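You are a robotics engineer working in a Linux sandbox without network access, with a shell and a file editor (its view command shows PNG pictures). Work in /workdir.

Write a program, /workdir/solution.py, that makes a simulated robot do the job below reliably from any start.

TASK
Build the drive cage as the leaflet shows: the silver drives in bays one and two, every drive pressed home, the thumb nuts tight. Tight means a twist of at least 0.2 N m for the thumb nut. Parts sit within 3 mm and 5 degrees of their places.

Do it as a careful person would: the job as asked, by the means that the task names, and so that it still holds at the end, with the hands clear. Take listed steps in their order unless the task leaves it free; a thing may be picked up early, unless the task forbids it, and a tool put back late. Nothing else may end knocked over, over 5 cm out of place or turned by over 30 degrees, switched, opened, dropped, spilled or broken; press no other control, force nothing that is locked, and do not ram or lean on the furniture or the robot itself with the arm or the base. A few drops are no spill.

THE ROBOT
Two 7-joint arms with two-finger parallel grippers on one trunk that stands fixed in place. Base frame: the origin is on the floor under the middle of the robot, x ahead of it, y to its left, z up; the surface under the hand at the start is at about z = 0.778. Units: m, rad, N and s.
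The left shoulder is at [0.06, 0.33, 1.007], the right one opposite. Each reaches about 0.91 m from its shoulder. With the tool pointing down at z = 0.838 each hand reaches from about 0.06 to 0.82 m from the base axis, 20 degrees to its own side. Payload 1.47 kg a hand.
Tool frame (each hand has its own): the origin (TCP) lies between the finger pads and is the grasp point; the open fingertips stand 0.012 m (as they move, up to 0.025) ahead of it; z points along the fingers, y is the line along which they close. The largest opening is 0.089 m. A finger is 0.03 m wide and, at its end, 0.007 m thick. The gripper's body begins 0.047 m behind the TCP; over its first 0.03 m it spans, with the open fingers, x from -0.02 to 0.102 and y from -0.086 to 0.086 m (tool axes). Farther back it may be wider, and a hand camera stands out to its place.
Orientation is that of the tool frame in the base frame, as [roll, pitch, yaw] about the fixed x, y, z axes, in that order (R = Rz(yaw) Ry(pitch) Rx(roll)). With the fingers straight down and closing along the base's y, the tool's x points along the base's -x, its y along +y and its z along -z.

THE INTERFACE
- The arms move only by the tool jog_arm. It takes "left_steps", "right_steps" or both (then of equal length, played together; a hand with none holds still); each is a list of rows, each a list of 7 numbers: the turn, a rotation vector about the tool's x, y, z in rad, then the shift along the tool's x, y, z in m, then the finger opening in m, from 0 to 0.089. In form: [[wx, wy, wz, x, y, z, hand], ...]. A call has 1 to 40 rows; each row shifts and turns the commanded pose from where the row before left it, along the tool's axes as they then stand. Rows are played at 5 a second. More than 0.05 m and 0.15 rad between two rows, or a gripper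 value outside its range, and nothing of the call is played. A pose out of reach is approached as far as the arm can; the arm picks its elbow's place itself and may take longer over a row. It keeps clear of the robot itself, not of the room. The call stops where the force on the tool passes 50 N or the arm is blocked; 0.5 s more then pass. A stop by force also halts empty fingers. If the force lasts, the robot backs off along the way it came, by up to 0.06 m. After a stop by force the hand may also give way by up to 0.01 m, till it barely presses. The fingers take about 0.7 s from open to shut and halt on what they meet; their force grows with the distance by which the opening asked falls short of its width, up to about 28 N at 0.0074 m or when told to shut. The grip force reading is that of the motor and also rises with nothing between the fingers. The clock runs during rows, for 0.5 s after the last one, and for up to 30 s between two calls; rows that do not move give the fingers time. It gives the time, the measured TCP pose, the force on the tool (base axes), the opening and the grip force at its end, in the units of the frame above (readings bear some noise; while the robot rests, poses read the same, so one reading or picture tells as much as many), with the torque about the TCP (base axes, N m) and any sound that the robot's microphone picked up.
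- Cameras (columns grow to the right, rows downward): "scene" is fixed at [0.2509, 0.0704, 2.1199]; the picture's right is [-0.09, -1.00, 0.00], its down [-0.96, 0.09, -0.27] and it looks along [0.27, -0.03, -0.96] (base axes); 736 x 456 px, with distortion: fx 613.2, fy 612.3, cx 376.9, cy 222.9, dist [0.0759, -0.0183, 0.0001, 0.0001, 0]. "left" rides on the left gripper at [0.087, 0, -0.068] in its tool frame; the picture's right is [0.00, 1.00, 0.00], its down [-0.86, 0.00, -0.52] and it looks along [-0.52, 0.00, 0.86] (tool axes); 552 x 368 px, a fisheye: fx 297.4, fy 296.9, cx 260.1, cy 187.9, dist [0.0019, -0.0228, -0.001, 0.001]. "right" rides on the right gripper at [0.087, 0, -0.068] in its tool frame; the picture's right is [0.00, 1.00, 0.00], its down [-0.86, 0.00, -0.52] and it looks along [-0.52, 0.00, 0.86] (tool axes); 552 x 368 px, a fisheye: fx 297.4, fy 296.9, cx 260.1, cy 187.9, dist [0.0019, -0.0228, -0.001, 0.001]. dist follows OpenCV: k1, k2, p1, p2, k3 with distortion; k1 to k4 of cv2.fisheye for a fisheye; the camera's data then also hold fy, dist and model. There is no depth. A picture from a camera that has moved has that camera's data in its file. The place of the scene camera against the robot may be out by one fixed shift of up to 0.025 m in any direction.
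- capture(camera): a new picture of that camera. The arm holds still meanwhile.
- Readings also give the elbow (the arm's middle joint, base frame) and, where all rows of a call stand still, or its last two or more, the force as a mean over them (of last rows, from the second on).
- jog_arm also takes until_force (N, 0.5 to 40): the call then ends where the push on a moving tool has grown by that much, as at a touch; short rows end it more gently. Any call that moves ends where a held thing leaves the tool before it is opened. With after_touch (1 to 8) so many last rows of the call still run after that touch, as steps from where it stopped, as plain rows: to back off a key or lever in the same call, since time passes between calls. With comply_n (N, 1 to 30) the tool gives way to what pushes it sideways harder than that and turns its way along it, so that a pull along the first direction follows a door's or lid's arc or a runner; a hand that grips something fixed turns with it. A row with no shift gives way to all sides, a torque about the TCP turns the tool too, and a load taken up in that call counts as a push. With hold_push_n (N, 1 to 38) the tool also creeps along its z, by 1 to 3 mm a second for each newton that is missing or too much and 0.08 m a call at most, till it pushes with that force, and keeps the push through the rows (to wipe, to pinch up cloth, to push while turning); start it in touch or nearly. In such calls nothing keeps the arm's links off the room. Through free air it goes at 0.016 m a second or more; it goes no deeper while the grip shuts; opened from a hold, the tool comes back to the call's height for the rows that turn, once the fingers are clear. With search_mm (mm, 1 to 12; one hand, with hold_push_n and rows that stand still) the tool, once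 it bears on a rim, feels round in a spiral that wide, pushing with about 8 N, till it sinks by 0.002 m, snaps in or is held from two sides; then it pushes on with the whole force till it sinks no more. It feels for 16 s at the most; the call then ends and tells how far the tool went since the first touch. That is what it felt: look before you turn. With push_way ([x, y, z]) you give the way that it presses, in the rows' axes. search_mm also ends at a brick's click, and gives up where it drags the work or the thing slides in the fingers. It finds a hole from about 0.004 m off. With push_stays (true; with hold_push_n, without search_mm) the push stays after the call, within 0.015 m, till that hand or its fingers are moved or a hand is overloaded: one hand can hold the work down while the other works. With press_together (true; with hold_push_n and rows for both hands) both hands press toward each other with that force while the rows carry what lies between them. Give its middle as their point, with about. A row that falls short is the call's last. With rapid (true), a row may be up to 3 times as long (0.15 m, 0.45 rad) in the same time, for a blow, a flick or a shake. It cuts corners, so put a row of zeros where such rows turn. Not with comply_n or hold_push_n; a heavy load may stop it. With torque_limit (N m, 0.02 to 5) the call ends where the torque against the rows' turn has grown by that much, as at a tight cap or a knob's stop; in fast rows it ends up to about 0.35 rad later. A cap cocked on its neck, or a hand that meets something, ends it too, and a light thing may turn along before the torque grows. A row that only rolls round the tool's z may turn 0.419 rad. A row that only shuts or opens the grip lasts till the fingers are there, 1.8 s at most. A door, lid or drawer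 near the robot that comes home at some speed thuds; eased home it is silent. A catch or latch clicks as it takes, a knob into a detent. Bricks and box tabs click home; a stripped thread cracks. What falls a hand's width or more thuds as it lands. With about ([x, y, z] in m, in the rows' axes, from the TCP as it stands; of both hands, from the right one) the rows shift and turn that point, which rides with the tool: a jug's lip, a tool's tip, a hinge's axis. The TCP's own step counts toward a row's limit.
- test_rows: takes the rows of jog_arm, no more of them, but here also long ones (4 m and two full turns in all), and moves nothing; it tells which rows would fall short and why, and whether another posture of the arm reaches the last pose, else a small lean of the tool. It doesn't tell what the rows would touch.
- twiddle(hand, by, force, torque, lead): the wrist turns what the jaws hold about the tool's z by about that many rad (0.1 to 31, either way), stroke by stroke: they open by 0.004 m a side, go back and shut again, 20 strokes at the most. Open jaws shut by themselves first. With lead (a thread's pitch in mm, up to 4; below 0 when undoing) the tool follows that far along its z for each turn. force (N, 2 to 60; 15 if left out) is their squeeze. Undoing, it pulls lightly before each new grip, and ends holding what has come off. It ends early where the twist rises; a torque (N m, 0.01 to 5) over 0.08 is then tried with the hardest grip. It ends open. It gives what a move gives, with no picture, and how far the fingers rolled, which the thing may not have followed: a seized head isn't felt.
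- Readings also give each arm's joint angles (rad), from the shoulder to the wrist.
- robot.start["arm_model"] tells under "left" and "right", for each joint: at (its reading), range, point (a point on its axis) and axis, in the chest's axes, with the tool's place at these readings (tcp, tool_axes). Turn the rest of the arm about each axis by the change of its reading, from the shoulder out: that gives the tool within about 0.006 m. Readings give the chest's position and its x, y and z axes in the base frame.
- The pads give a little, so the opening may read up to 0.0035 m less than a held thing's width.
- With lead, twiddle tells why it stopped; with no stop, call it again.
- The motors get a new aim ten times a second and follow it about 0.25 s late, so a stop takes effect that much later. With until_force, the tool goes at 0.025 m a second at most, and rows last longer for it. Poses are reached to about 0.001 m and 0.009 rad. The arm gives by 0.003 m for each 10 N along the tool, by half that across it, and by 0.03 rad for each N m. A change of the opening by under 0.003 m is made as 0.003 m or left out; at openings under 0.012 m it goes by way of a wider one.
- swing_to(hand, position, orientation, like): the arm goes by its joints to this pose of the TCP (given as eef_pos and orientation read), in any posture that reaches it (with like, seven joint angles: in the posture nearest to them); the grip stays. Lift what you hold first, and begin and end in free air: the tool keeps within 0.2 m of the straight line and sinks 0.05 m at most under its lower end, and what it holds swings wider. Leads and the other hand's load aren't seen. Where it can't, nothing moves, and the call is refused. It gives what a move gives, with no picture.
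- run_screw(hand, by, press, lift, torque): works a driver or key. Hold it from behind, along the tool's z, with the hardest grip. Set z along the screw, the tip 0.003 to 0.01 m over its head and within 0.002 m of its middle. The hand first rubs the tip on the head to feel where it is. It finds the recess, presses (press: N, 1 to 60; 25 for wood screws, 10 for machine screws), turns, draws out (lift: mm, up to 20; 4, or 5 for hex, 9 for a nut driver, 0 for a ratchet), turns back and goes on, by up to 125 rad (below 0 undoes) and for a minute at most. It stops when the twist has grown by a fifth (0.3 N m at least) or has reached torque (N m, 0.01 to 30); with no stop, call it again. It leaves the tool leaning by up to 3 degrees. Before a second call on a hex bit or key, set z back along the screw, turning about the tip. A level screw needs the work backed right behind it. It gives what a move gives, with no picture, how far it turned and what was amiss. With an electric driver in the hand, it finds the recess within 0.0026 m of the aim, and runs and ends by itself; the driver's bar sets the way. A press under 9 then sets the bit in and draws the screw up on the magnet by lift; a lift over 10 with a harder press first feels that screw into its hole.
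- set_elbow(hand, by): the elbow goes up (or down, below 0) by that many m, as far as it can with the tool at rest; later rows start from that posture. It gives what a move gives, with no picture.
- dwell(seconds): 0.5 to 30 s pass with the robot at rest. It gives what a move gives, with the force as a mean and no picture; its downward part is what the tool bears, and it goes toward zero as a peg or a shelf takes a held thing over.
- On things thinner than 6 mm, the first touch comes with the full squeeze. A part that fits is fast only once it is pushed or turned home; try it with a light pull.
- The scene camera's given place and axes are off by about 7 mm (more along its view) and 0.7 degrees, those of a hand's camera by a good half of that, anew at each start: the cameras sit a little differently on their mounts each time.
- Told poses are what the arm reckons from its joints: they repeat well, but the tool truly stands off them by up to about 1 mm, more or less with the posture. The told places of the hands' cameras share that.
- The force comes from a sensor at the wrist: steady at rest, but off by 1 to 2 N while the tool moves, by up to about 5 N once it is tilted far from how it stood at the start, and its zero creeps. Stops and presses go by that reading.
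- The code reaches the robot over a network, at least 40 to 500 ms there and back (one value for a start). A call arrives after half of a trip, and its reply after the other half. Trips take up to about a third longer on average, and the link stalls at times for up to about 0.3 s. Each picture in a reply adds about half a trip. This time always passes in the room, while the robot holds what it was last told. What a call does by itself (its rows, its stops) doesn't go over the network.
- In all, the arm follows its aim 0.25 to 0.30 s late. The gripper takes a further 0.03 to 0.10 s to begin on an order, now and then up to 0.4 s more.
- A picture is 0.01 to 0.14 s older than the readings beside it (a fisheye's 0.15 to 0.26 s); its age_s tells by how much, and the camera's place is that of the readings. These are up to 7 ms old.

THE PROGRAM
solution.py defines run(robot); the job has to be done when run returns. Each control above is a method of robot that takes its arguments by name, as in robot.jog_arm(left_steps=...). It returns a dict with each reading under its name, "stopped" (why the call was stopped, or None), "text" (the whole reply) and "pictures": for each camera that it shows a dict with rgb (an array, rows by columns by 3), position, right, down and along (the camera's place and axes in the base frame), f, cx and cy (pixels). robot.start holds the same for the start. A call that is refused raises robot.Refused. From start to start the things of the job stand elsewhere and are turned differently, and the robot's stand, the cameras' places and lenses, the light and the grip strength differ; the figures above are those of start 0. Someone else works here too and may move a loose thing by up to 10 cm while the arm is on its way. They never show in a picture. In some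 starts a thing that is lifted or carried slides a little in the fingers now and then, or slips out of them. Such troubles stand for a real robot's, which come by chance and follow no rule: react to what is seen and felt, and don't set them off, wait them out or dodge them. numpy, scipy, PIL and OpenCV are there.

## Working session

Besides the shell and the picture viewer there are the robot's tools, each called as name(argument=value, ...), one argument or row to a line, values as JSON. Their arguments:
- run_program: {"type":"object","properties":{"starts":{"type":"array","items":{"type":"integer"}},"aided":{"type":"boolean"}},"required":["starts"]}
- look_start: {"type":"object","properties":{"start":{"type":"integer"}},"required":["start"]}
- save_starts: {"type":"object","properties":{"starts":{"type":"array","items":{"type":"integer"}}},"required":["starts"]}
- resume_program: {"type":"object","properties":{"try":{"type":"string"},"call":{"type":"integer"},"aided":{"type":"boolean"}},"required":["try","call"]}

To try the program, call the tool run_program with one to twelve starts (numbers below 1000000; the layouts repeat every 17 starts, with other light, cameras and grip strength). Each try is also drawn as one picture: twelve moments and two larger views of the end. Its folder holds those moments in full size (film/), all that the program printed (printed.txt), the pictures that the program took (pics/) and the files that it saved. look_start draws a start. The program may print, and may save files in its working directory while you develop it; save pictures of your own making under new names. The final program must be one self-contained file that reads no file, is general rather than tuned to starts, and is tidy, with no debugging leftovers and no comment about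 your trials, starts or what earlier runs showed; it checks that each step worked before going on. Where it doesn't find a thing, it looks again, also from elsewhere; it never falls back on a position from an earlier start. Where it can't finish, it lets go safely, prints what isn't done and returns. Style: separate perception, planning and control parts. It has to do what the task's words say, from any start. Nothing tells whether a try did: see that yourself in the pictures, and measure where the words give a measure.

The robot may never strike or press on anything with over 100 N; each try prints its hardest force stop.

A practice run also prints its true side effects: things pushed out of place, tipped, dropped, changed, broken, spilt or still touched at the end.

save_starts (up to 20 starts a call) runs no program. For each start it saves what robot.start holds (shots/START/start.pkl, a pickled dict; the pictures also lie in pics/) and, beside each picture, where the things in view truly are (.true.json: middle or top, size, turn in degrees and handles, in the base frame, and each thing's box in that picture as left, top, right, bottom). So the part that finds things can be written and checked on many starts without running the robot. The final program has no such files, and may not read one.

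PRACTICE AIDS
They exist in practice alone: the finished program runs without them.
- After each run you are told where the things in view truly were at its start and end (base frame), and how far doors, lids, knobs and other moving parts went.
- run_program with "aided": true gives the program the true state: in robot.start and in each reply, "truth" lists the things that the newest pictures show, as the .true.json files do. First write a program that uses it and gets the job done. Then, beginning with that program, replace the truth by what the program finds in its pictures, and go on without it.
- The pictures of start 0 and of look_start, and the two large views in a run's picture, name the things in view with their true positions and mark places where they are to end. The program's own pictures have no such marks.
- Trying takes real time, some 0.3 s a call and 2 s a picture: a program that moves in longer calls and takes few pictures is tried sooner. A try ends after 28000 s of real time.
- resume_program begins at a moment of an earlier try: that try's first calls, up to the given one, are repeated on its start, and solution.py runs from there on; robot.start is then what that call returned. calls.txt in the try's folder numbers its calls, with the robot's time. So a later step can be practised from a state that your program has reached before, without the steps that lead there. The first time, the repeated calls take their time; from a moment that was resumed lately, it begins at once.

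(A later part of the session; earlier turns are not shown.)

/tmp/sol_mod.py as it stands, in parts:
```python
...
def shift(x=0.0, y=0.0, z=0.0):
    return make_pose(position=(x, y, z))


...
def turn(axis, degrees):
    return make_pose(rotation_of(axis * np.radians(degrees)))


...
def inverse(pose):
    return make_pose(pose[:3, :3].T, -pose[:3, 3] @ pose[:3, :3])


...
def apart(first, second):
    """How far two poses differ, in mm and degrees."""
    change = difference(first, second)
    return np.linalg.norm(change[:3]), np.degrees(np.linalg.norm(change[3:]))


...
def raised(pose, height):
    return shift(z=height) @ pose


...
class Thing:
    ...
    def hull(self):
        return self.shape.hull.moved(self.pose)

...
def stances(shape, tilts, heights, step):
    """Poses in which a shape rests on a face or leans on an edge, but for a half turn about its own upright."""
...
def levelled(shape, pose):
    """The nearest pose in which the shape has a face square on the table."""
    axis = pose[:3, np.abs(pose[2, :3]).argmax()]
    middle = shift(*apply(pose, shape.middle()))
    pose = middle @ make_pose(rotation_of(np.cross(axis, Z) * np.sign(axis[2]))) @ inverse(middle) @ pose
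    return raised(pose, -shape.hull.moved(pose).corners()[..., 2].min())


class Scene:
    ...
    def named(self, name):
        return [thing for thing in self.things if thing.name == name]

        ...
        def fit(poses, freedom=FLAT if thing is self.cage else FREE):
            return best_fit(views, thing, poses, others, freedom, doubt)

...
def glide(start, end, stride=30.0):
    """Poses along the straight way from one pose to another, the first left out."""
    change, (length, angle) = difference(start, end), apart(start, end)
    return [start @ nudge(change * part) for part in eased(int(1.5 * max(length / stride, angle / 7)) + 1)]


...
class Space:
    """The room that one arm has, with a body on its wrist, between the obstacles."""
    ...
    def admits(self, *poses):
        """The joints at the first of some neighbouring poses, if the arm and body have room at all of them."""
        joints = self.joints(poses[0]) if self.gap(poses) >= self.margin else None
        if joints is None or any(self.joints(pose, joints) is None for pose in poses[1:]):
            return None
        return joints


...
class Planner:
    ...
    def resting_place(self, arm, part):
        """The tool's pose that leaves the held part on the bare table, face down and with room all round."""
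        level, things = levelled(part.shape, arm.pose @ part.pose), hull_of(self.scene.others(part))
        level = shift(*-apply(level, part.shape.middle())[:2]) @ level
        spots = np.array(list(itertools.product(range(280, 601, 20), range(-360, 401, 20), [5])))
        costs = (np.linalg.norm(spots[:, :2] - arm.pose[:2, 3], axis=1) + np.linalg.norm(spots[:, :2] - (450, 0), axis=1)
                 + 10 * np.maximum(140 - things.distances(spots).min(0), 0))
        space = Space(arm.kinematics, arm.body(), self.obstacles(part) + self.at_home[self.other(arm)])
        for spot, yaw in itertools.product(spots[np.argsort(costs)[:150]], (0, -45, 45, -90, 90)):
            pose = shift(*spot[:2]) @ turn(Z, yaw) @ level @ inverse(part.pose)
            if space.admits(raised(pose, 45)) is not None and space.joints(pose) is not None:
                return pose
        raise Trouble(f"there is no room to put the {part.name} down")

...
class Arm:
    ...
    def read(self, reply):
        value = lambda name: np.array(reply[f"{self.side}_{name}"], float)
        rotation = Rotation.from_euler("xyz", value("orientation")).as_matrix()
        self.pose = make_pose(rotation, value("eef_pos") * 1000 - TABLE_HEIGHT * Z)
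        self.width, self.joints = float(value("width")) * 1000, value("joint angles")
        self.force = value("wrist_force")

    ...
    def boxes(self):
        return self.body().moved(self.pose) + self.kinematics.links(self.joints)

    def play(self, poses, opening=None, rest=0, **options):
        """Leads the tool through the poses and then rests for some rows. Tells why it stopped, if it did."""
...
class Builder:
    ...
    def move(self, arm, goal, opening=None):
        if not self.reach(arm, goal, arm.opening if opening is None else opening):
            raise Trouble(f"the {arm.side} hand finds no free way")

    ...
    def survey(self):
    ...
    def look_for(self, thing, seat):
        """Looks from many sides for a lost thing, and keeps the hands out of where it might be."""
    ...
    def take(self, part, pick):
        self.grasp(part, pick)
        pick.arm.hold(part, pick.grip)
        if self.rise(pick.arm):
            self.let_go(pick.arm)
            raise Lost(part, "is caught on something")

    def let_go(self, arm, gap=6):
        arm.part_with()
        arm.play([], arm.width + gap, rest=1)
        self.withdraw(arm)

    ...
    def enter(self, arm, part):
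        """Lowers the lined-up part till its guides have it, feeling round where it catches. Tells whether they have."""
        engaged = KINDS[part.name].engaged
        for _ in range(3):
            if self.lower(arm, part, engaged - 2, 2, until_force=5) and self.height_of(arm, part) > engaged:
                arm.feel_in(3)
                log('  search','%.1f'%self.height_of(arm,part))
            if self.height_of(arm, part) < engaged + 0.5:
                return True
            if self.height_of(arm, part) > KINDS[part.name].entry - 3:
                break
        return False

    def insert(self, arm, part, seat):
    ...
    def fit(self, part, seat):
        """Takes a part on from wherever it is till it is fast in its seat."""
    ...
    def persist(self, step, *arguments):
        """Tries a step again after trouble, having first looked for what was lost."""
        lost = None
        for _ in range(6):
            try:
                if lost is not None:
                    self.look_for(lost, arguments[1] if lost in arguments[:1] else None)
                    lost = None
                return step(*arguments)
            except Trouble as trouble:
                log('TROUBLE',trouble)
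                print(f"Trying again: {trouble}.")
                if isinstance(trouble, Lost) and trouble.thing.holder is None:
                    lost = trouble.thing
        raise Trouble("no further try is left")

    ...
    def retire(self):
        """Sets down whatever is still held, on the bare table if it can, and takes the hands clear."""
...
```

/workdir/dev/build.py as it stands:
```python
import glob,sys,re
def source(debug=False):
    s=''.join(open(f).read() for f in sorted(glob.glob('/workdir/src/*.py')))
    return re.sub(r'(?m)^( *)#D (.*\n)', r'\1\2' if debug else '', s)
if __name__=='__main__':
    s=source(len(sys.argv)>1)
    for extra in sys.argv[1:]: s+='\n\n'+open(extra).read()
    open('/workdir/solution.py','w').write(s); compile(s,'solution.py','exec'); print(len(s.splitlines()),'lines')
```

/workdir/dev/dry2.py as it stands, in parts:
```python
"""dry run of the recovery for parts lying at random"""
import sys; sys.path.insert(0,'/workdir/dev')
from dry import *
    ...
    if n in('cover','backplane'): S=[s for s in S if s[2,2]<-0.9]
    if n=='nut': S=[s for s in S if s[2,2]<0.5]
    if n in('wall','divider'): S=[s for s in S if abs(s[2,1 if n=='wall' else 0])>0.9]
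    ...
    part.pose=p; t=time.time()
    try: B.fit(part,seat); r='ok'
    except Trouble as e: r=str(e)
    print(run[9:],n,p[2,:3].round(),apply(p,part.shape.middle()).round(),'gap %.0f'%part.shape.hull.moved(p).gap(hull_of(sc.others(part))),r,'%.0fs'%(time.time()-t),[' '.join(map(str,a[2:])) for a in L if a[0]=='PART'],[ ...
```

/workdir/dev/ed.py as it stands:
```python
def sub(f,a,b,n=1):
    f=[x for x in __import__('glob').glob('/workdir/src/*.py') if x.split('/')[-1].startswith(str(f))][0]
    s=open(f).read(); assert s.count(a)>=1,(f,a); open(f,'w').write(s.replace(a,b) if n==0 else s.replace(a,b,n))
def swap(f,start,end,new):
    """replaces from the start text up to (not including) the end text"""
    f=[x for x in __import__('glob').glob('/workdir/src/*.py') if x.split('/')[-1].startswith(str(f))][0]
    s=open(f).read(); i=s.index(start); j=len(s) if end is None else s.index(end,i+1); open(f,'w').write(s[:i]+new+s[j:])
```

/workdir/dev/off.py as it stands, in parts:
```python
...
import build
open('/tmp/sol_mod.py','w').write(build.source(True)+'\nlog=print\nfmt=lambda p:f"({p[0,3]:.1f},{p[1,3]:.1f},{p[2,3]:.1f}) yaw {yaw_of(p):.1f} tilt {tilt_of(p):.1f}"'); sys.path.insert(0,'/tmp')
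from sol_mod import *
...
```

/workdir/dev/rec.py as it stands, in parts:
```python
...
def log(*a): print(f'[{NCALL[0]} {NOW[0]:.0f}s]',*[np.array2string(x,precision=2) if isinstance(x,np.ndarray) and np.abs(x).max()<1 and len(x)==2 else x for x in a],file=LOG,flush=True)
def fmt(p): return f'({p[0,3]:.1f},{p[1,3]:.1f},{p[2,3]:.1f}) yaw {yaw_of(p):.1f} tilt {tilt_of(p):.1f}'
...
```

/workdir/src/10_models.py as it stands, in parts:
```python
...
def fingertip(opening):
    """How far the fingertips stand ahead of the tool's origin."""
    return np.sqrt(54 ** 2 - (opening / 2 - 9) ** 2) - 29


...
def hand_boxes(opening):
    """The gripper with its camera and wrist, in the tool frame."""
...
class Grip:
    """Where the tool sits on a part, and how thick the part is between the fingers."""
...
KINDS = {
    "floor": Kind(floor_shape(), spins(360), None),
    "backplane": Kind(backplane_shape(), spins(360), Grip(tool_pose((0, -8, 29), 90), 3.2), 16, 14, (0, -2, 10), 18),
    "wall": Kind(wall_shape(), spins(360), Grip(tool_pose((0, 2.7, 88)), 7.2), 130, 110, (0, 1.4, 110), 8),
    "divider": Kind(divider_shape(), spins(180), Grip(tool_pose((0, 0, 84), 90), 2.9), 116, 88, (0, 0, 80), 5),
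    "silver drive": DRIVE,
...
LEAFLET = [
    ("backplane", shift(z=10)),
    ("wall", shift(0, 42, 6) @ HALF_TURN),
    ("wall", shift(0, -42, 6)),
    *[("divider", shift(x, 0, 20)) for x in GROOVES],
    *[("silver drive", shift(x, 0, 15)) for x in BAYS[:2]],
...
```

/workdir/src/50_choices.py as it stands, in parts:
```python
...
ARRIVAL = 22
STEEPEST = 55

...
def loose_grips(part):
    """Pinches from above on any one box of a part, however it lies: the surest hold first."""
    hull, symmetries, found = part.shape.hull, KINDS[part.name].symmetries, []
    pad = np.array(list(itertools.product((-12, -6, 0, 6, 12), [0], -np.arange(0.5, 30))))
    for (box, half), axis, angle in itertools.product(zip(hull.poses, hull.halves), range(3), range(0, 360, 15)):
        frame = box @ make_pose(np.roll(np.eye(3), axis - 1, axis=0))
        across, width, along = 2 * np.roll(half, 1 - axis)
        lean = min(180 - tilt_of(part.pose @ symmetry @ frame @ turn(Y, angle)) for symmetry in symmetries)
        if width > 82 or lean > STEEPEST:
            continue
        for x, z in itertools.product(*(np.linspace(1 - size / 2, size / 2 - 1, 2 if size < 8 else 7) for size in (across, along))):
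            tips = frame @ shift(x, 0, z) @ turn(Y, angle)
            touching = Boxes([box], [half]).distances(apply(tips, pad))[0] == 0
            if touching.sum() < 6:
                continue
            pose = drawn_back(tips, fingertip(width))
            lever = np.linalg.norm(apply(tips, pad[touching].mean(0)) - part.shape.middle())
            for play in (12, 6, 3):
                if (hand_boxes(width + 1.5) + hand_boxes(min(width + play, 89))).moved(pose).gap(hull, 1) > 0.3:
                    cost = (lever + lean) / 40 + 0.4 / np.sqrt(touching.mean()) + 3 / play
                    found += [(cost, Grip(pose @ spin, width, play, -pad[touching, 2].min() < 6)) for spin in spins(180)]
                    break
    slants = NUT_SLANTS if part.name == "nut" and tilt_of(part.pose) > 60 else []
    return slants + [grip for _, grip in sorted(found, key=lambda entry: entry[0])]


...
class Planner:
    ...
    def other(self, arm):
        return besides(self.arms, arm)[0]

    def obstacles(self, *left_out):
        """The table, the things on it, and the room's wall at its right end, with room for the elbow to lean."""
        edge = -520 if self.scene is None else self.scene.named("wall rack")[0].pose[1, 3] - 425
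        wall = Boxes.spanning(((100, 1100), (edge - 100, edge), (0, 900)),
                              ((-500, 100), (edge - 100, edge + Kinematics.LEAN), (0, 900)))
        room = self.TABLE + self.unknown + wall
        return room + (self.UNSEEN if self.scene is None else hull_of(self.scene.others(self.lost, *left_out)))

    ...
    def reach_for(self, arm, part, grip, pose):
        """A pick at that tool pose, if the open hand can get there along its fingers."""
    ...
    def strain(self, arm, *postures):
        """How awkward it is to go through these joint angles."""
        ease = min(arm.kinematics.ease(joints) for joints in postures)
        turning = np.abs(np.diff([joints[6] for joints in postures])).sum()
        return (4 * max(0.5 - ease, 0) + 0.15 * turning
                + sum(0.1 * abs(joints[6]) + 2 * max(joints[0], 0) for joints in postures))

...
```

```bash
cd /workdir; cat > /tmp/e.py <<'EOF'
import sys; sys.path.insert(0,'/workdir/dev')
from ed import *
sub(50,"(0, -45, 45, -90, 90)):\n            pose = shift(*spot[:2])","(90, -90, 45, -45, 0)):\n            pose = shift(*spot[:2])")
sub(50,'''on the bare table, face down and with room all round."""''','''on the bare table, face down, turned and with room all round."""''')
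sub(80,"for _ in range(6):\n            try:","for _ in range(8):\n            try:")
s=open('/workdir/dev/off.py').read()
s=s.replace("open('/tmp/sol_mod.py','w')","_d=f'/tmp/mod{os.getpid()}'; os.makedirs(_d,exist_ok=True); open(_d+'/sol_mod.py','w')").replace("sys.path.insert(0,'/tmp')","sys.path.insert(0,_d)")
open('/workdir/dev/off.py','w').write(s)
s=open('/workdir/dev/dry2.py').read()
s=s.replace("""    try: B.fit(part,seat); r='ok'
    except Trouble as e: r=str(e)""","""    r=''
    for _ in range(3):
        try: B.fit(part,seat); r+='ok'; break
        except Trouble as e: r+=str(e)+'; '; part.pose=levelled(part.shape,part.pose) if part.holder is None else part.pose""")
open('/workdir/dev/dry2.py','w').write(s)
EOF
python3 /tmp/e.py; rm -f /tmp/sol_mod.py; (timeout 500 python3 dev/dry2.py 1 16 nut > /tmp/d1 2>&1 & timeout 500 python3 dev/dry2.py 2 10 backplane cover > /tmp/d2 2>&1; wait); (grep -v "[0-9] ok" /tmp/d1; cat /tmp/d2) | sed 's/\.0\b//g; s/ yaw / y/g; s/ tilt / t/g' | cut -c1-260
```

```text
start6 nut [ 0. -1. -0.] [516. -87.  13.] gap 40 the nut had to be put down; ok 20s ['right (516,-87,25.9) y-80.3 t180 11 23 False', 'right (303,-177.8,29.7) y99.7 t135 25 37 False'] []
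start9 nut [0. 1. 0.] [ 560. -268.   13.] gap 27 the nut had to be put down; ok 19s ['right (560.4,-267.9,25.9) y-85.3 t180 11 23 False', 'right (441.5,-218,29.7) y94.7 t135 25 37 False'] []
start2 nut [-1.  0.  0.] [448.  -2.  13.] gap 40 the nut had to be put down; ok 17s ['right (448,-2.1,25.9) y-105.9 t180 11 23 False', 'right (435.1,-97.4,29.7) y74.1 t135 25 37 False'] []
start7 backplane [ 0.  0. -1.] [418.  11.   5.] gap 8 neither hand can take the backplane where it lies; neither hand can take the backplane where it lies; neither hand can take the backplane where it lies;  4s [] []
start6 backplane [ 0.  0. -1.] [551.  97.   5.] gap 14 neither hand can take the backplane where it lies; neither hand can take the backplane where it lies; neither hand can take the backplane where it lies;  4s [] []
start6 cover [ 0.  0. -1.] [ 415. -110.   14.] gap 5 neither hand can take the cover where it lies; neither hand can take the cover where it lies; neither hand can take the cover where it lies;  4s [] []
start11 backplane [ 0.  0. -1.] [451. -73.   5.] gap 4 neither hand can take the backplane where it lies; neither hand can take the backplane where it lies; neither hand can take the backplane where it lies;  4s [] []
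start8 backplane [ 0.  0. -1.] [495.   4.   5.] gap 40 neither hand can take the backplane where it lies; neither hand can take the backplane where it lies; neither hand can take the backplane where it lies;  4s [] []
start6 cover [ 0.  0. -1.] [ 388. -136.   14.] gap 20 neither hand can take the cover where it lies; neither hand can take the cover where it lies; neither hand can take the cover where it lies;  4s [] []
start0 cover [ 0.  0. -1.] [ 596. -201.   14.] gap 10 neither hand can take the cover where it lies; neither hand can take the cover where it lies; neither hand can take the cover where it lies;  4s [] []
start4 cover [ 0.  0. -1.] [ 448. -194.   14.] gap 10 neither hand can take the cover where it lies; neither hand can take the cover where it lies; neither hand can take the cover where it lies;  4s [] []
start4 backplane [ 0.  0. -1.] [514.  31.   5.] gap 32 neither hand can take the backplane where it lies; neither hand can take the backplane where it lies; neither hand can take the backplane where it lies;  4s [] []
start1 cover [ 0.  0. -1.] [ 400. -203.   14.] gap 26 neither hand can take the cover where it lies; neither hand can take the cover where it lies; neither hand can take the cover where it lies;  4s [] []
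```

```bash
cd /workdir; cat > /tmp/e.py <<'EOF'
import sys; sys.path.insert(0,'/workdir/dev')
from ed import *
sub(50,'''        for x, z in itertools.product(*(np.linspace(1 - size / 2, size / 2 - 1, 2 if size < 8 else 7) for size in (across, along))):
''','''        places = [np.linspace(1 - size / 2, size / 2 - 1, 7) if size > 8 else [-size / 2 - 5, 0.8 - size / 2, size / 2 - 0.8, size / 2 + 5]
                  for size in (across, along)]
        for x, z in itertools.product(*places):
''')
sub(50,"touching.sum() < 6","touching.sum() < 5")
sub(50,"STEEPEST = 55","STEEPEST = 70")
s=open('/workdir/dev/dry2.py').read()
s=s.replace("    if n=='nut': S=","    if n=='cover': S=[s for s in stances(part.shape,(28.5,-28.5),[0],180) if s[2,2]<-0.5 and abs(s[2,1])>0.1]\n    if n=='nut': S=").replace("part.pose=levelled(part.shape,part.pose) if part.holder is None else part.pose","pass")
open('/workdir/dev/dry2.py','w').write(s)
EOF
python3 /tmp/e.py; (timeout 560 python3 dev/dry2.py 1 14 wall divider drive > /tmp/d1 2>&1 & timeout 560 python3 dev/dry2.py 2 10 backplane cover > /tmp/d2 2>&1; wait); (cat /tmp/d1; cat /tmp/d2) | sed 's/\.0\b//g; s/ yaw / y/g; s/ tilt / t/g' | cut -c1-260
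```

```text
start6 divider [-1.  0.  0.] [560. 136.   2.] gap 3 ok 2s ['left (560.1,136.4,17.4) y-122.2 t180 76 88 True'] [('(550,11.2,151.2) y90 t135', '(550,-31.1,171.1) y-0 t135')]
start10 divider [-1.  0.  0.] [400. 191.   2.] gap 30 ok 2s ['left (400.5,190.8,17.4) y47.9 t180 76 88 True'] [('(550,11.2,101.2) y90 t135', '(550,-31.1,121.1) y-0 t135')]
start13 divider [-1.  0.  0.] [316.  92.   2.] gap 12 ok 2s ['left (315.8,91.9,17.4) y31.1 t180 76 88 True'] [('(303.3,214.4,95.8) y137 t111.5', '(319.9,181.4,124.5) y-0 t141.7')]
start7 divider [1. 0. 0.] [407. 403.   2.] gap 22 ok 2s ['left (406.8,403.2,17.4) y-40.4 t180 76 88 True'] [('(500,11.2,101.2) y-90 t135', '(500,-31.1,121.1) y180 t135')]
start10 wall [ 0. -1. -0.] [502.  17.   6.] gap 2 ok 5s ['left (531.9,75.5,33.1) y-26.8 t180 12.6 24.599999999999994 True'] [('(616,18.9,108.9) y-90 t135', '(550,-25.2,111.4) y180 t135')]
start14 divider [1. 0. 0.] [317. 178.   2.] gap 17 ok 3s ['left (317.5,177.8,17.4) y36.5 t180 76 88 True'] [('(550,11.2,101.2) y-90 t135', '(550,-31.1,121.1) y180 t135')]
start4 black drive [0. 0. 1.] [470.  26.  50.] gap 20 ok 1s ['left (469.6,26.1,105) y40.2 t180 14.8 26.8 False'] []
start9 divider [1. 0. 0.] [497. 145.   2.] gap 3 the divider had to be put down; neither hand can take the divider where it lies; neither hand can take the divider where it lies;  9s ['left (498.3,157.2,16) y85.8 t180 80 89 True'] []
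start5 divider [1. 0. 0.] [486. 180.   2.] gap 8 ok 4s ['left (486.1,180.5,17.4) y133.8 t180 76 88 True'] [('(305.6,-88.8,99.7) y-63.4 t127.8', '(315.6,-131.1,116.9) y-0 t127.8')]
start4 divider [-1.  0.  0.] [328. 215.   2.] gap 40 ok 2s ['left (327.6,214.9,17.4) y-37.1 t180 76 88 True'] [('(500,111.2,101.2) y90 t135', '(500,68.9,121.1) y-0 t135')]
start13 divider [-1.  0.  0.] [399. 118.   2.] gap 5 ok 3s ['left (399.1,118.4,17.4) y88.1 t180 76 88 True'] [('(350,-193.3,104.4) y-90 t155', '(350,-239.9,108.6) y-0 t115')]
start8 divider [-1.  0.  0.] [356. 199.   2.] gap 40 ok 3s ['left (343.6,202.4,17.4) y-13.3 t180 76 88 True'] [('(500,2,110.4) y90 t135', '(500,-31.1,121.1) y-0 t135')]
start7 wall [0. 1. 0.] [459.  66.   6.] gap 5 ok 5s ['right (455.4,52.9,35.7) y-103.5 t180 30 33 True'] [('(500,-30.6,100.8) y-90 t135', '(500,21.4,115.2) y180 t135')]
start7 black drive [0. 0. 1.] [428. 254.  50.] gap 2 ok 1s ['left (429,259.9,108) y78.4 t165 14.8 26.8 False'] []
start7 backplane [ 0.  0. -1.] [418.  11.   5.] gap 8 ok 4s ['right (418.4,10.5,24.9) y-27.3 t180 58 70 True'] [('(500,-119.7,142.6) y-180 t97.5', '(500,-73.4,134.8) y91.7 t97.5')]
start6 backplane [ 0.  0. -1.] [551.  97.   5.] gap 14 ok 4s ['left (550.7,97.2,24.9) y-128 t180 58 70 True'] [('(300,219.4,135.7) y0.1 t77.5', '(300,173.2,144.2) y90.5 t117.5')]
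start6 cover [ 0.  0. -1.] [ 457. -107.   15.] gap 2 ok 7s ['right (429.4,-134.9,45.9) y-84.3 t118.5 3 15 False'] [('(383.6,-197.1,87.2) y-167.3 t115', '(400.3,-139.7,112.2) y0 t155')]
start5 cover [ 0.  0. -1.] [ 503. -131.   15.] gap 40 ok 7s ['right (541.8,-138.4,45.9) y40.5 t118.5 3 15 False'] [('(483.6,-87.9,118.1) y-154.3 t155', '(500.3,-27.8,100.3) y-0 t115')]
start14 backplane [ 0.  0. -1.] [493.  94.   5.] gap 15 ok 5s ['left (474.1,95.6,24.9) y-4.1 t180 58 70 True'] [('(531,17.6,149.1) y-0.1 t117.5', '(550,-30.6,140.2) y-91 t77.5')]
start7 cover [ 0.  0. -1.] [279. -59.  15.] gap 20 ok 8s ['right (242.5,-43.4,45.9) y-153.2 t118.5 3 15 False'] [('(383.6,-237.9,118.1) y-154.3 t155', '(400.3,-177.8,100.3) y-0 t115')]
start0 backplane [ 0.  0. -1.] [615.  43.   5.] gap 40 ok 4s ['right (614.9,43.4,24.9) y160.5 t180 58 70 True'] [('(600,-19.7,142.6) y-0 t97.5', '(600,28.7,150.7) y-91.7 t97.5')]
start2 cover [ 0. -0. -1.] [ 458. -213.   15.] gap 40 ok 7s ['right (493.8,-237.6,45.5) y21.7 t117.4 3 15 False'] [('(438,-198.6,106.6) y-161.2 t131.5', '(450.2,-131.7,106.2) y8.9 t131.5')]
start4 backplane [ 0.  0. -1.] [463.  49.   5.] gap 4 ok 5s ['left (462.9,48.8,24.9) y108.8 t180 58 70 True'] [('(500,67.6,149.2) y-179.9 t117.5', '(500,19.4,140.2) y-89 t77.5')]
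start6 cover [ 0. -0. -1.] [ 453. -120.   15.] gap 21 ok 7s ['right (487,-139.4,45.9) y21.4 t118.5 3 15 False'] [('(383.6,-197.1,87.2) y-167.3 t115', '(400.3,-139.7,112.2) y0 t155')]
```

```bash
cd /workdir; cat > /tmp/e.py <<'EOF'
import sys; sys.path.insert(0,'/workdir/dev')
from ed import *
sub(50,"itertools.product(zip(hull.poses, hull.halves), range(3), range(0, 360, 15))","itertools.product(solids, range(3), range(0, 360, 15))")
sub(50,"    pad = np.array(list(","    solids = zip(part.shape.boxes.poses, hull.halves)\n    pad = np.array(list(")
sub(50,"on any one box of a part","on any one solid box of a part")
EOF
python3 /tmp/e.py; cat > dev/exp_nut.py <<'EOF'
def build(self):
    self.survey(); self.persist(self.set_floor)
    self.screw_down=lambda *a:log('ON THE ROD')
    for k,(name,seat) in enumerate(LEAFLET[-4:]):
        part=min(self.scene.named(name), key=lambda part: apart(part.pose, self.scene.cage.pose)[0])
        grip=Grip(shift(z=1.5)@turn(Y,135)@shift(15,0,-fingertip(25)),25)
        grips=[Grip(shift(z=1.5)@turn(Y,180-a)@shift(s*15,0,-fingertip(25)),25) for a in (45,-45) for s in (1,-1)]
        picks=[p for arm in self.arms for g in grips for sy in KINDS['nut'].symmetries for p in [self.planner.reach_for(arm,part,g,part.pose@sy@g.pose)] if p]
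        picks.sort(key=lambda p:self.planner.strain(p.arm,p.joints)); done=False
        for pick in picks:
            arm=pick.arm; held=inverse(pick.grip.pose); sp=Space(arm.kinematics,hand_boxes(37),self.planner.obstacles(part)+self.planner.at_home[self.planner.other(arm)],2)
            for yaw,sg in itertools.product(range(0,360,30),(1,-1)):
                pose=shift(*part.pose[:2,3],50 if k%2 else 23)@turn(Z,yaw)@turn(Y,sg*(140 if k%2 else 90))@shift(z=-8.5)@pick.grip.pose
                if sp.admits(pose,raised(pose,30)) is not None: done=True; break
            if done: break
        if not done: log('no way to spoil'); continue
        try:
            self.move(self.planner.other(arm),self.planner.other(arm).home)
            self.take(part,pick); self.move(arm,raised(pose,30)); arm.play(glide(arm.target,pose,5),rest=2); self.let_go(arm,12); log('TEST DROP',fmt(part.pose))
        except Trouble as e: log('TROUBLE in setup',e)
        self.look_for(part,None)
        try: self.persist(self.fit,part,seat)
        except Trouble as e: log('TROUBLE gave up',e); self.retire(); self.scene.things.remove(part) if part in self.scene.things else 0
Builder.build=build
EOF
python3 dev/build.py dev/rec.py dev/exp_nut.py
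```

```text
2233 lines
```

run_program(
  starts=[0,3,9],
  aided=true,
)

```text
start 0: the program ran to its end; ended at 169 s after 68 calls; force stops 0; side effects: none; picture: runs/038_start0/film.png
truly, at the start (base frame, m): cage floor middle [0.62, 0.027, 0.843], turned 172.0 degrees; backplane middle [0.755, 0.01, 0.793], turned -90.0 degrees; grooved wall middle [0.704, -0.195, 0.837], turned -90.0 degrees; grooved wall middle [0.756, -0.195, 0.837], turned 90.0 degrees; divider middle [0.59, 0.335, 0.822], turned -90.0 degrees; divider middle [0.59, 0.299, 0.822], turned -90.0 degrees; divider middle [0.59, 0.263, 0.822], turned -90.0 degrees; divider middle [0.59, 0.227, 0.822], turned -90.0 degrees; divider middle [0.59, 0.191, 0.822], turned -90.0 degrees; divider middle [0.59, 0.155, 0.822], turned -90.0 degrees; cage cover middle [0.597, -0.173, 0.792], turned -89.0 degrees; flash drive middle [0.715, 0.199, 0.832], turned -90.0 degrees; flash drive middle [0.715, 0.337, 0.832], turned -90.0 degrees; disk drive middle [0.715, 0.153, 0.832], turned -90.0 degrees; disk drive middle [0.715, 0.245, 0.832], turned -90.0 degrees; disk drive middle [0.715, 0.291, 0.832], turned -90.0 degrees
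truly, at the end (base frame, m): cage floor middle [0.421, 0.089, 0.843], turned -90.0 degrees; backplane middle [0.755, 0.01, 0.793], turned -90.0 degrees; grooved wall middle [0.704, -0.195, 0.837], turned -90.0 degrees; grooved wall middle [0.756, -0.195, 0.837], turned 90.0 degrees; divider middle [0.59, 0.335, 0.822], turned -90.0 degrees; divider middle [0.59, 0.299, 0.822], turned -90.0 degrees; divider middle [0.59, 0.263, 0.822], turned -90.0 degrees; divider middle [0.59, 0.227, 0.822], turned -90.0 degrees; divider middle [0.59, 0.191, 0.822], turned -90.0 degrees; divider middle [0.59, 0.155, 0.822], turned -90.0 degrees; cage cover middle [0.597, -0.173, 0.792], turned -89.0 degrees; flash drive middle [0.715, 0.199, 0.832], turned -90.0 degrees; flash drive middle [0.715, 0.337, 0.832], turned -90.0 degrees; disk drive middle [0.715, 0.153, 0.832], turned -90.0 degrees; disk drive middle [0.715, 0.245, 0.832], turned -90.0 degrees; disk drive middle [0.715, 0.291, 0.832], turned -90.0 degrees
The cage is built, with its drives pressed home and its nuts tight.

start 3: the program ran to its end; ended at 304 s after 102 calls; force stops 0; side effects: none; picture: runs/038_start3/film.png
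truly, at the start (base frame, m): cage floor middle [0.612, -0.056, 0.843], turned 91.0 degrees; backplane middle [0.755, -0.04, 0.793], turned -90.0 degrees; grooved wall middle [0.704, -0.245, 0.837], turned -90.0 degrees; grooved wall middle [0.756, -0.245, 0.837], turned 90.0 degrees; divider middle [0.59, 0.285, 0.822], turned -90.0 degrees; divider middle [0.59, 0.249, 0.822], turned -90.0 degrees; divider middle [0.59, 0.213, 0.822], turned -90.0 degrees; divider middle [0.59, 0.177, 0.822], turned -90.0 degrees; divider middle [0.59, 0.141, 0.822], turned -90.0 degrees; divider middle [0.59, 0.105, 0.822], turned -90.0 degrees; cage cover middle [0.627, -0.441, 0.792], turned -149.0 degrees; flash drive middle [0.715, 0.149, 0.832], turned -90.0 degrees; flash drive middle [0.715, 0.287, 0.832], turned -90.0 degrees; disk drive middle [0.715, 0.103, 0.832], turned -90.0 degrees; disk drive middle [0.715, 0.195, 0.832], turned -90.0 degrees; disk drive middle [0.715, 0.241, 0.832], turned -90.0 degrees
truly, at the end (base frame, m): cage floor middle [0.421, 0.0, 0.843], turned 90.0 degrees; backplane middle [0.755, -0.04, 0.793], turned -90.0 degrees; grooved wall middle [0.704, -0.245, 0.837], turned -90.0 degrees; grooved wall middle [0.756, -0.245, 0.837], turned 90.0 degrees; divider middle [0.59, 0.285, 0.822], turned -90.0 degrees; divider middle [0.59, 0.249, 0.822], turned -90.0 degrees; divider middle [0.59, 0.213, 0.822], turned -90.0 degrees; divider middle [0.59, 0.177, 0.822], turned -90.0 degrees; divider middle [0.59, 0.141, 0.822], turned -90.0 degrees; divider middle [0.59, 0.105, 0.822], turned -90.0 degrees; cage cover middle [0.627, -0.441, 0.792], turned -149.0 degrees; flash drive middle [0.715, 0.149, 0.832], turned -90.0 degrees; flash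 drive middle [0.715, 0.287, 0.832], turned -90.0 degrees; disk drive middle [0.715, 0.103, 0.832], turned -90.0 degrees; disk drive middle [0.715, 0.195, 0.832], turned -90.0 degrees; disk drive middle [0.715, 0.241, 0.832], turned -90.0 degrees
Trying again: the floor slipped out of the right hand.
The cage is built, with its drives pressed home and its nuts tight.

start 9: the program ran to its end; ended at 173 s after 65 calls; force stops 0; side effects: none; picture: runs/038_start9/film.png
truly, at the start (base frame, m): cage floor middle [0.523, 0.045, 0.843], turned 170.0 degrees; backplane middle [0.662, 0.045, 0.793], turned -88.0 degrees; grooved wall middle [0.604, -0.145, 0.837], turned -90.0 degrees; grooved wall middle [0.656, -0.145, 0.837], turned 90.0 degrees; divider middle [0.49, 0.385, 0.822], turned -90.0 degrees; divider middle [0.49, 0.349, 0.822], turned -90.0 degrees; divider middle [0.49, 0.313, 0.822], turned -90.0 degrees; divider middle [0.49, 0.277, 0.822], turned -90.0 degrees; divider middle [0.49, 0.241, 0.822], turned -90.0 degrees; divider middle [0.49, 0.205, 0.822], turned -90.0 degrees; cage cover middle [0.438, -0.196, 0.792], turned 78.0 degrees; flash drive middle [0.615, 0.249, 0.832], turned -90.0 degrees; flash drive middle [0.615, 0.387, 0.832], turned -90.0 degrees; disk drive middle [0.615, 0.203, 0.832], turned -90.0 degrees; disk drive middle [0.615, 0.295, 0.832], turned -90.0 degrees; disk drive middle [0.615, 0.341, 0.832], turned -90.0 degrees
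truly, at the end (base frame, m): cage floor middle [0.463, 0.031, 0.843], turned -92.0 degrees; backplane middle [0.662, 0.045, 0.793], turned -88.0 degrees; grooved wall middle [0.604, -0.145, 0.837], turned -90.0 degrees; grooved wall middle [0.656, -0.145, 0.837], turned 90.0 degrees; divider middle [0.49, 0.385, 0.822], turned -90.0 degrees; divider middle [0.49, 0.349, 0.822], turned -90.0 degrees; divider middle [0.49, 0.313, 0.822], turned -90.0 degrees; divider middle [0.49, 0.277, 0.822], turned -90.0 degrees; divider middle [0.49, 0.241, 0.822], turned -90.0 degrees; divider middle [0.49, 0.205, 0.822], turned -90.0 degrees; cage cover middle [0.438, -0.196, 0.792], turned 78.0 degrees; flash drive middle [0.615, 0.249, 0.832], turned -90.0 degrees; flash drive middle [0.615, 0.387, 0.832], turned -90.0 degrees; disk drive middle [0.615, 0.203, 0.832], turned -90.0 degrees; disk drive middle [0.615, 0.295, 0.832], turned -90.0 degrees; disk drive middle [0.615, 0.341, 0.832], turned -90.0 degrees
The cage is built, with its drives pressed home and its nuts tight.
```

```bash
cd /workdir; grep -v "survey\|move\|straighten" runs/038_start3/log.txt | cut -c1-200 | tail -32; grep -c "no way to" runs/038_start0/log.txt;  grep "move" runs/038_start3/log.txt | tail -32 | cut -c1-120 | grep -v "tilt 1[0-6]"
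```

```text
[45 104s] wall [('(703.7,-244.8,4.0) yaw -90.0 tilt 0.0', np.float64(0.57)), ('(703.9,-244.8,4.0) yaw 90.0 tilt 0.0', np.float64(0.36))]
[45 104s] black drive [('(714.9,102.3,4.0) yaw 90.0 tilt 0.0', np.float64(0.49)), ('(714.9,102.2,4.0) yaw -90.1 tilt 0.0', np.float64(0.71))]
[45 104s] black drive [('(715.0,148.1,4.0) yaw 90.2 tilt 0.0', np.float64(0.6)), ('(715.0,148.1,4.0) yaw -89.8 tilt 0.0', np.float64(0.65))]
[45 104s] black drive [('(715.0,194.0,4.0) yaw 90.1 tilt 0.0', np.float64(0.52)), ('(715.0,194.0,4.0) yaw -90.0 tilt 0.0', np.float64(0.75))]
[45 104s] black drive [('(715.0,240.0,4.0) yaw 90.1 tilt 0.0', np.float64(0.52)), ('(715.1,240.1,4.0) yaw -90.0 tilt 0.0', np.float64(0.75))]
[45 104s] black drive [('(715.2,285.9,4.0) yaw 90.1 tilt 0.0', np.float64(0.63)), ('(715.2,286.0,4.0) yaw -90.0 tilt 0.0', np.float64(0.73))]
[45 104s] floor [(np.float32(3.60482), np.float64(0.7245895185385628)), (np.float32(0.86478424), np.float64(0.7215195062241366))]
[45 104s] backplane [('(755.0,-40.3,10.0) yaw -89.9 tilt 0.0', np.float64(0.63)), ('(755.0,-40.3,10.0) yaw 90.0 tilt 0.0', np.float64(0.5))]
[45 104s] drives [np.float32(0.83), np.float32(1.94), np.float32(0.82), np.float32(0.73), np.float32(1.93)]
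[45 104s] SITE (612.0,-55.9,-0.0) yaw 90.8 tilt 0.0 -> (420.0,0.0,0.0) yaw -90.0 tilt 0.0
[47 132s]   confirm floor 0.69 [ 0.1  0.2 -0.8 -0.1  0.  -0. ]
[48 136s]   at [-0.6 -0.3  0.4] False
[50 139s]   grip floor 4.8 [-1.3 -0.8 -0.1]
[52 148s]      STOP stopped in row 31 (right hand): the held thing left the tool; the commanded pose is now the measured one
[52 148s] TROUBLE the floor slipped out of the right hand
[76 234s]   no way right (503.7,-24.6,166.5) yaw 75.8 tilt 130.9
[76 234s]   no way right (430.3,-120.5,156.3) yaw 14.0 tilt 127.2
[76 234s]   no way right (374.9,-107.5,173.2) yaw -150.6 tilt 149.9
[85 261s] LOCATE floor (388.6,1.3,26.9) yaw -132.8 tilt 0.3 11
[85 261s]   hint floor (611.7,-55.7,-0.0) yaw 90.4 tilt 0.0 0.05
[85 261s]   search 31 (524.8,8.8,0.0) yaw -118.0 tilt 0.0 0.61
[85 261s] FOUND floor (524.8,8.8,0.0) yaw -118.0 tilt 0.0 ('middle', array([524.8,   8.8,  65. ]), 'truth', (array([525.,  10.,  65.]), 62.0, 0))
[85 261s] SITE (524.8,8.8,0.0) yaw -118.0 tilt 0.0 -> (420.0,0.0,0.0) yaw -90.0 tilt 0.0
[87 272s]   confirm floor 0.66 [-0.7  0.3 -0.7  0.1  0.1 -0.1]
[88 277s]   at [ 0.3 -0.6  1.3] False
[90 279s]   grip floor 4.8 [-0.1 -0.6 -0.4]
[95 293s]   sync right 1.6 0.5
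[95 293s] no way to spoil
[95 293s] no way to spoil
[95 293s] no way to spoil
[95 293s] no way to spoil
[102 304s] real 201 cpu 28
4
[29 63s]   move left (300.0,460.0,290.0) yaw 0.0 tilt 180.0 18 rows 2.9s err 0.1 [-0.3 -0.7 -0.1  2.4 -0.1  1.5 -0.4]
[46 132s]   move right (570.9,-122.4,167.0) yaw -31.7 tilt 180.0 23 rows 9.4s err 0.4 [ 0.4  0.3 -0.   1.7  0.   1.1  0.
[55 158s]   move right (300.0,-380.0,290.0) yaw 0.0 tilt 180.0 22 rows 2.4s err 0.7 [-0.  -0.8 -0.1  2.4 -0.1  1.5 -0.1]
[66 205s]   move left (316.8,13.6,194.7) yaw 172.9 tilt 176.4 74 rows 7.5s err 0.6 [ 0.9 -0.2  0.   2.3 -0.1  1.1 -2.3]
[68 212s]   move left (414.0,-66.5,194.7) yaw -67.1 tilt 176.4 25 rows 2.7s err 0.5 [ 0.9  0.2 -0.1  1.7 -0.   1.3 -0.3]
[70 216s]   move left (342.3,-54.5,194.7) yaw -127.1 tilt 176.4 13 rows 1.7s err 0.4 [ 0.9  0.   0.1  2.  -0.1  1.1 -1.2
[76 234s]   move left (300.0,460.0,290.0) yaw 0.0 tilt 180.0 38 rows 5.3s err 0.5 [-0.5 -0.7  0.   2.4  0.   1.5 -0.5]
[78 244s]   move right (321.2,-9.3,197.2) yaw -173.1 tilt 175.9 37 rows 4.0s err 0.5 [ 0.8 -0.2  0.1  2.3 -0.   1.1 -2.3
[80 250s]   move right (412.7,65.3,197.2) yaw 66.9 tilt 175.9 25 rows 2.5s err 0.3 [ 0.8  0.2  0.1  1.7 -0.   1.3 -0.3]
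[82 255s]   move right (345.4,54.5,197.2) yaw 126.9 tilt 175.9 14 rows 1.7s err 0.6 [ 0.8  0.   0.2  2.  -0.1  1.2 -1.2]
[86 272s]   move right (530.9,-69.2,167.0) yaw 4.4 tilt 180.0 36 rows 3.9s err 0.3 [ 0.6  0.2 -0.1  1.8  0.   1.1  0.4]
[92 285s]   move right (462.0,-66.0,152.0) yaw 32.5 tilt 180.0 7 rows 2.3s err 1.3 [0.6 0.1 0.  2.1 0.  1.  0. ]
[102 304s]   move right (300.0,-380.0,290.0) yaw 0.0 tilt 180.0 15 rows 3.4s err 0.5 [-0.1 -0.8 -0.1  2.4 -0.1  1.5 -0.1
```

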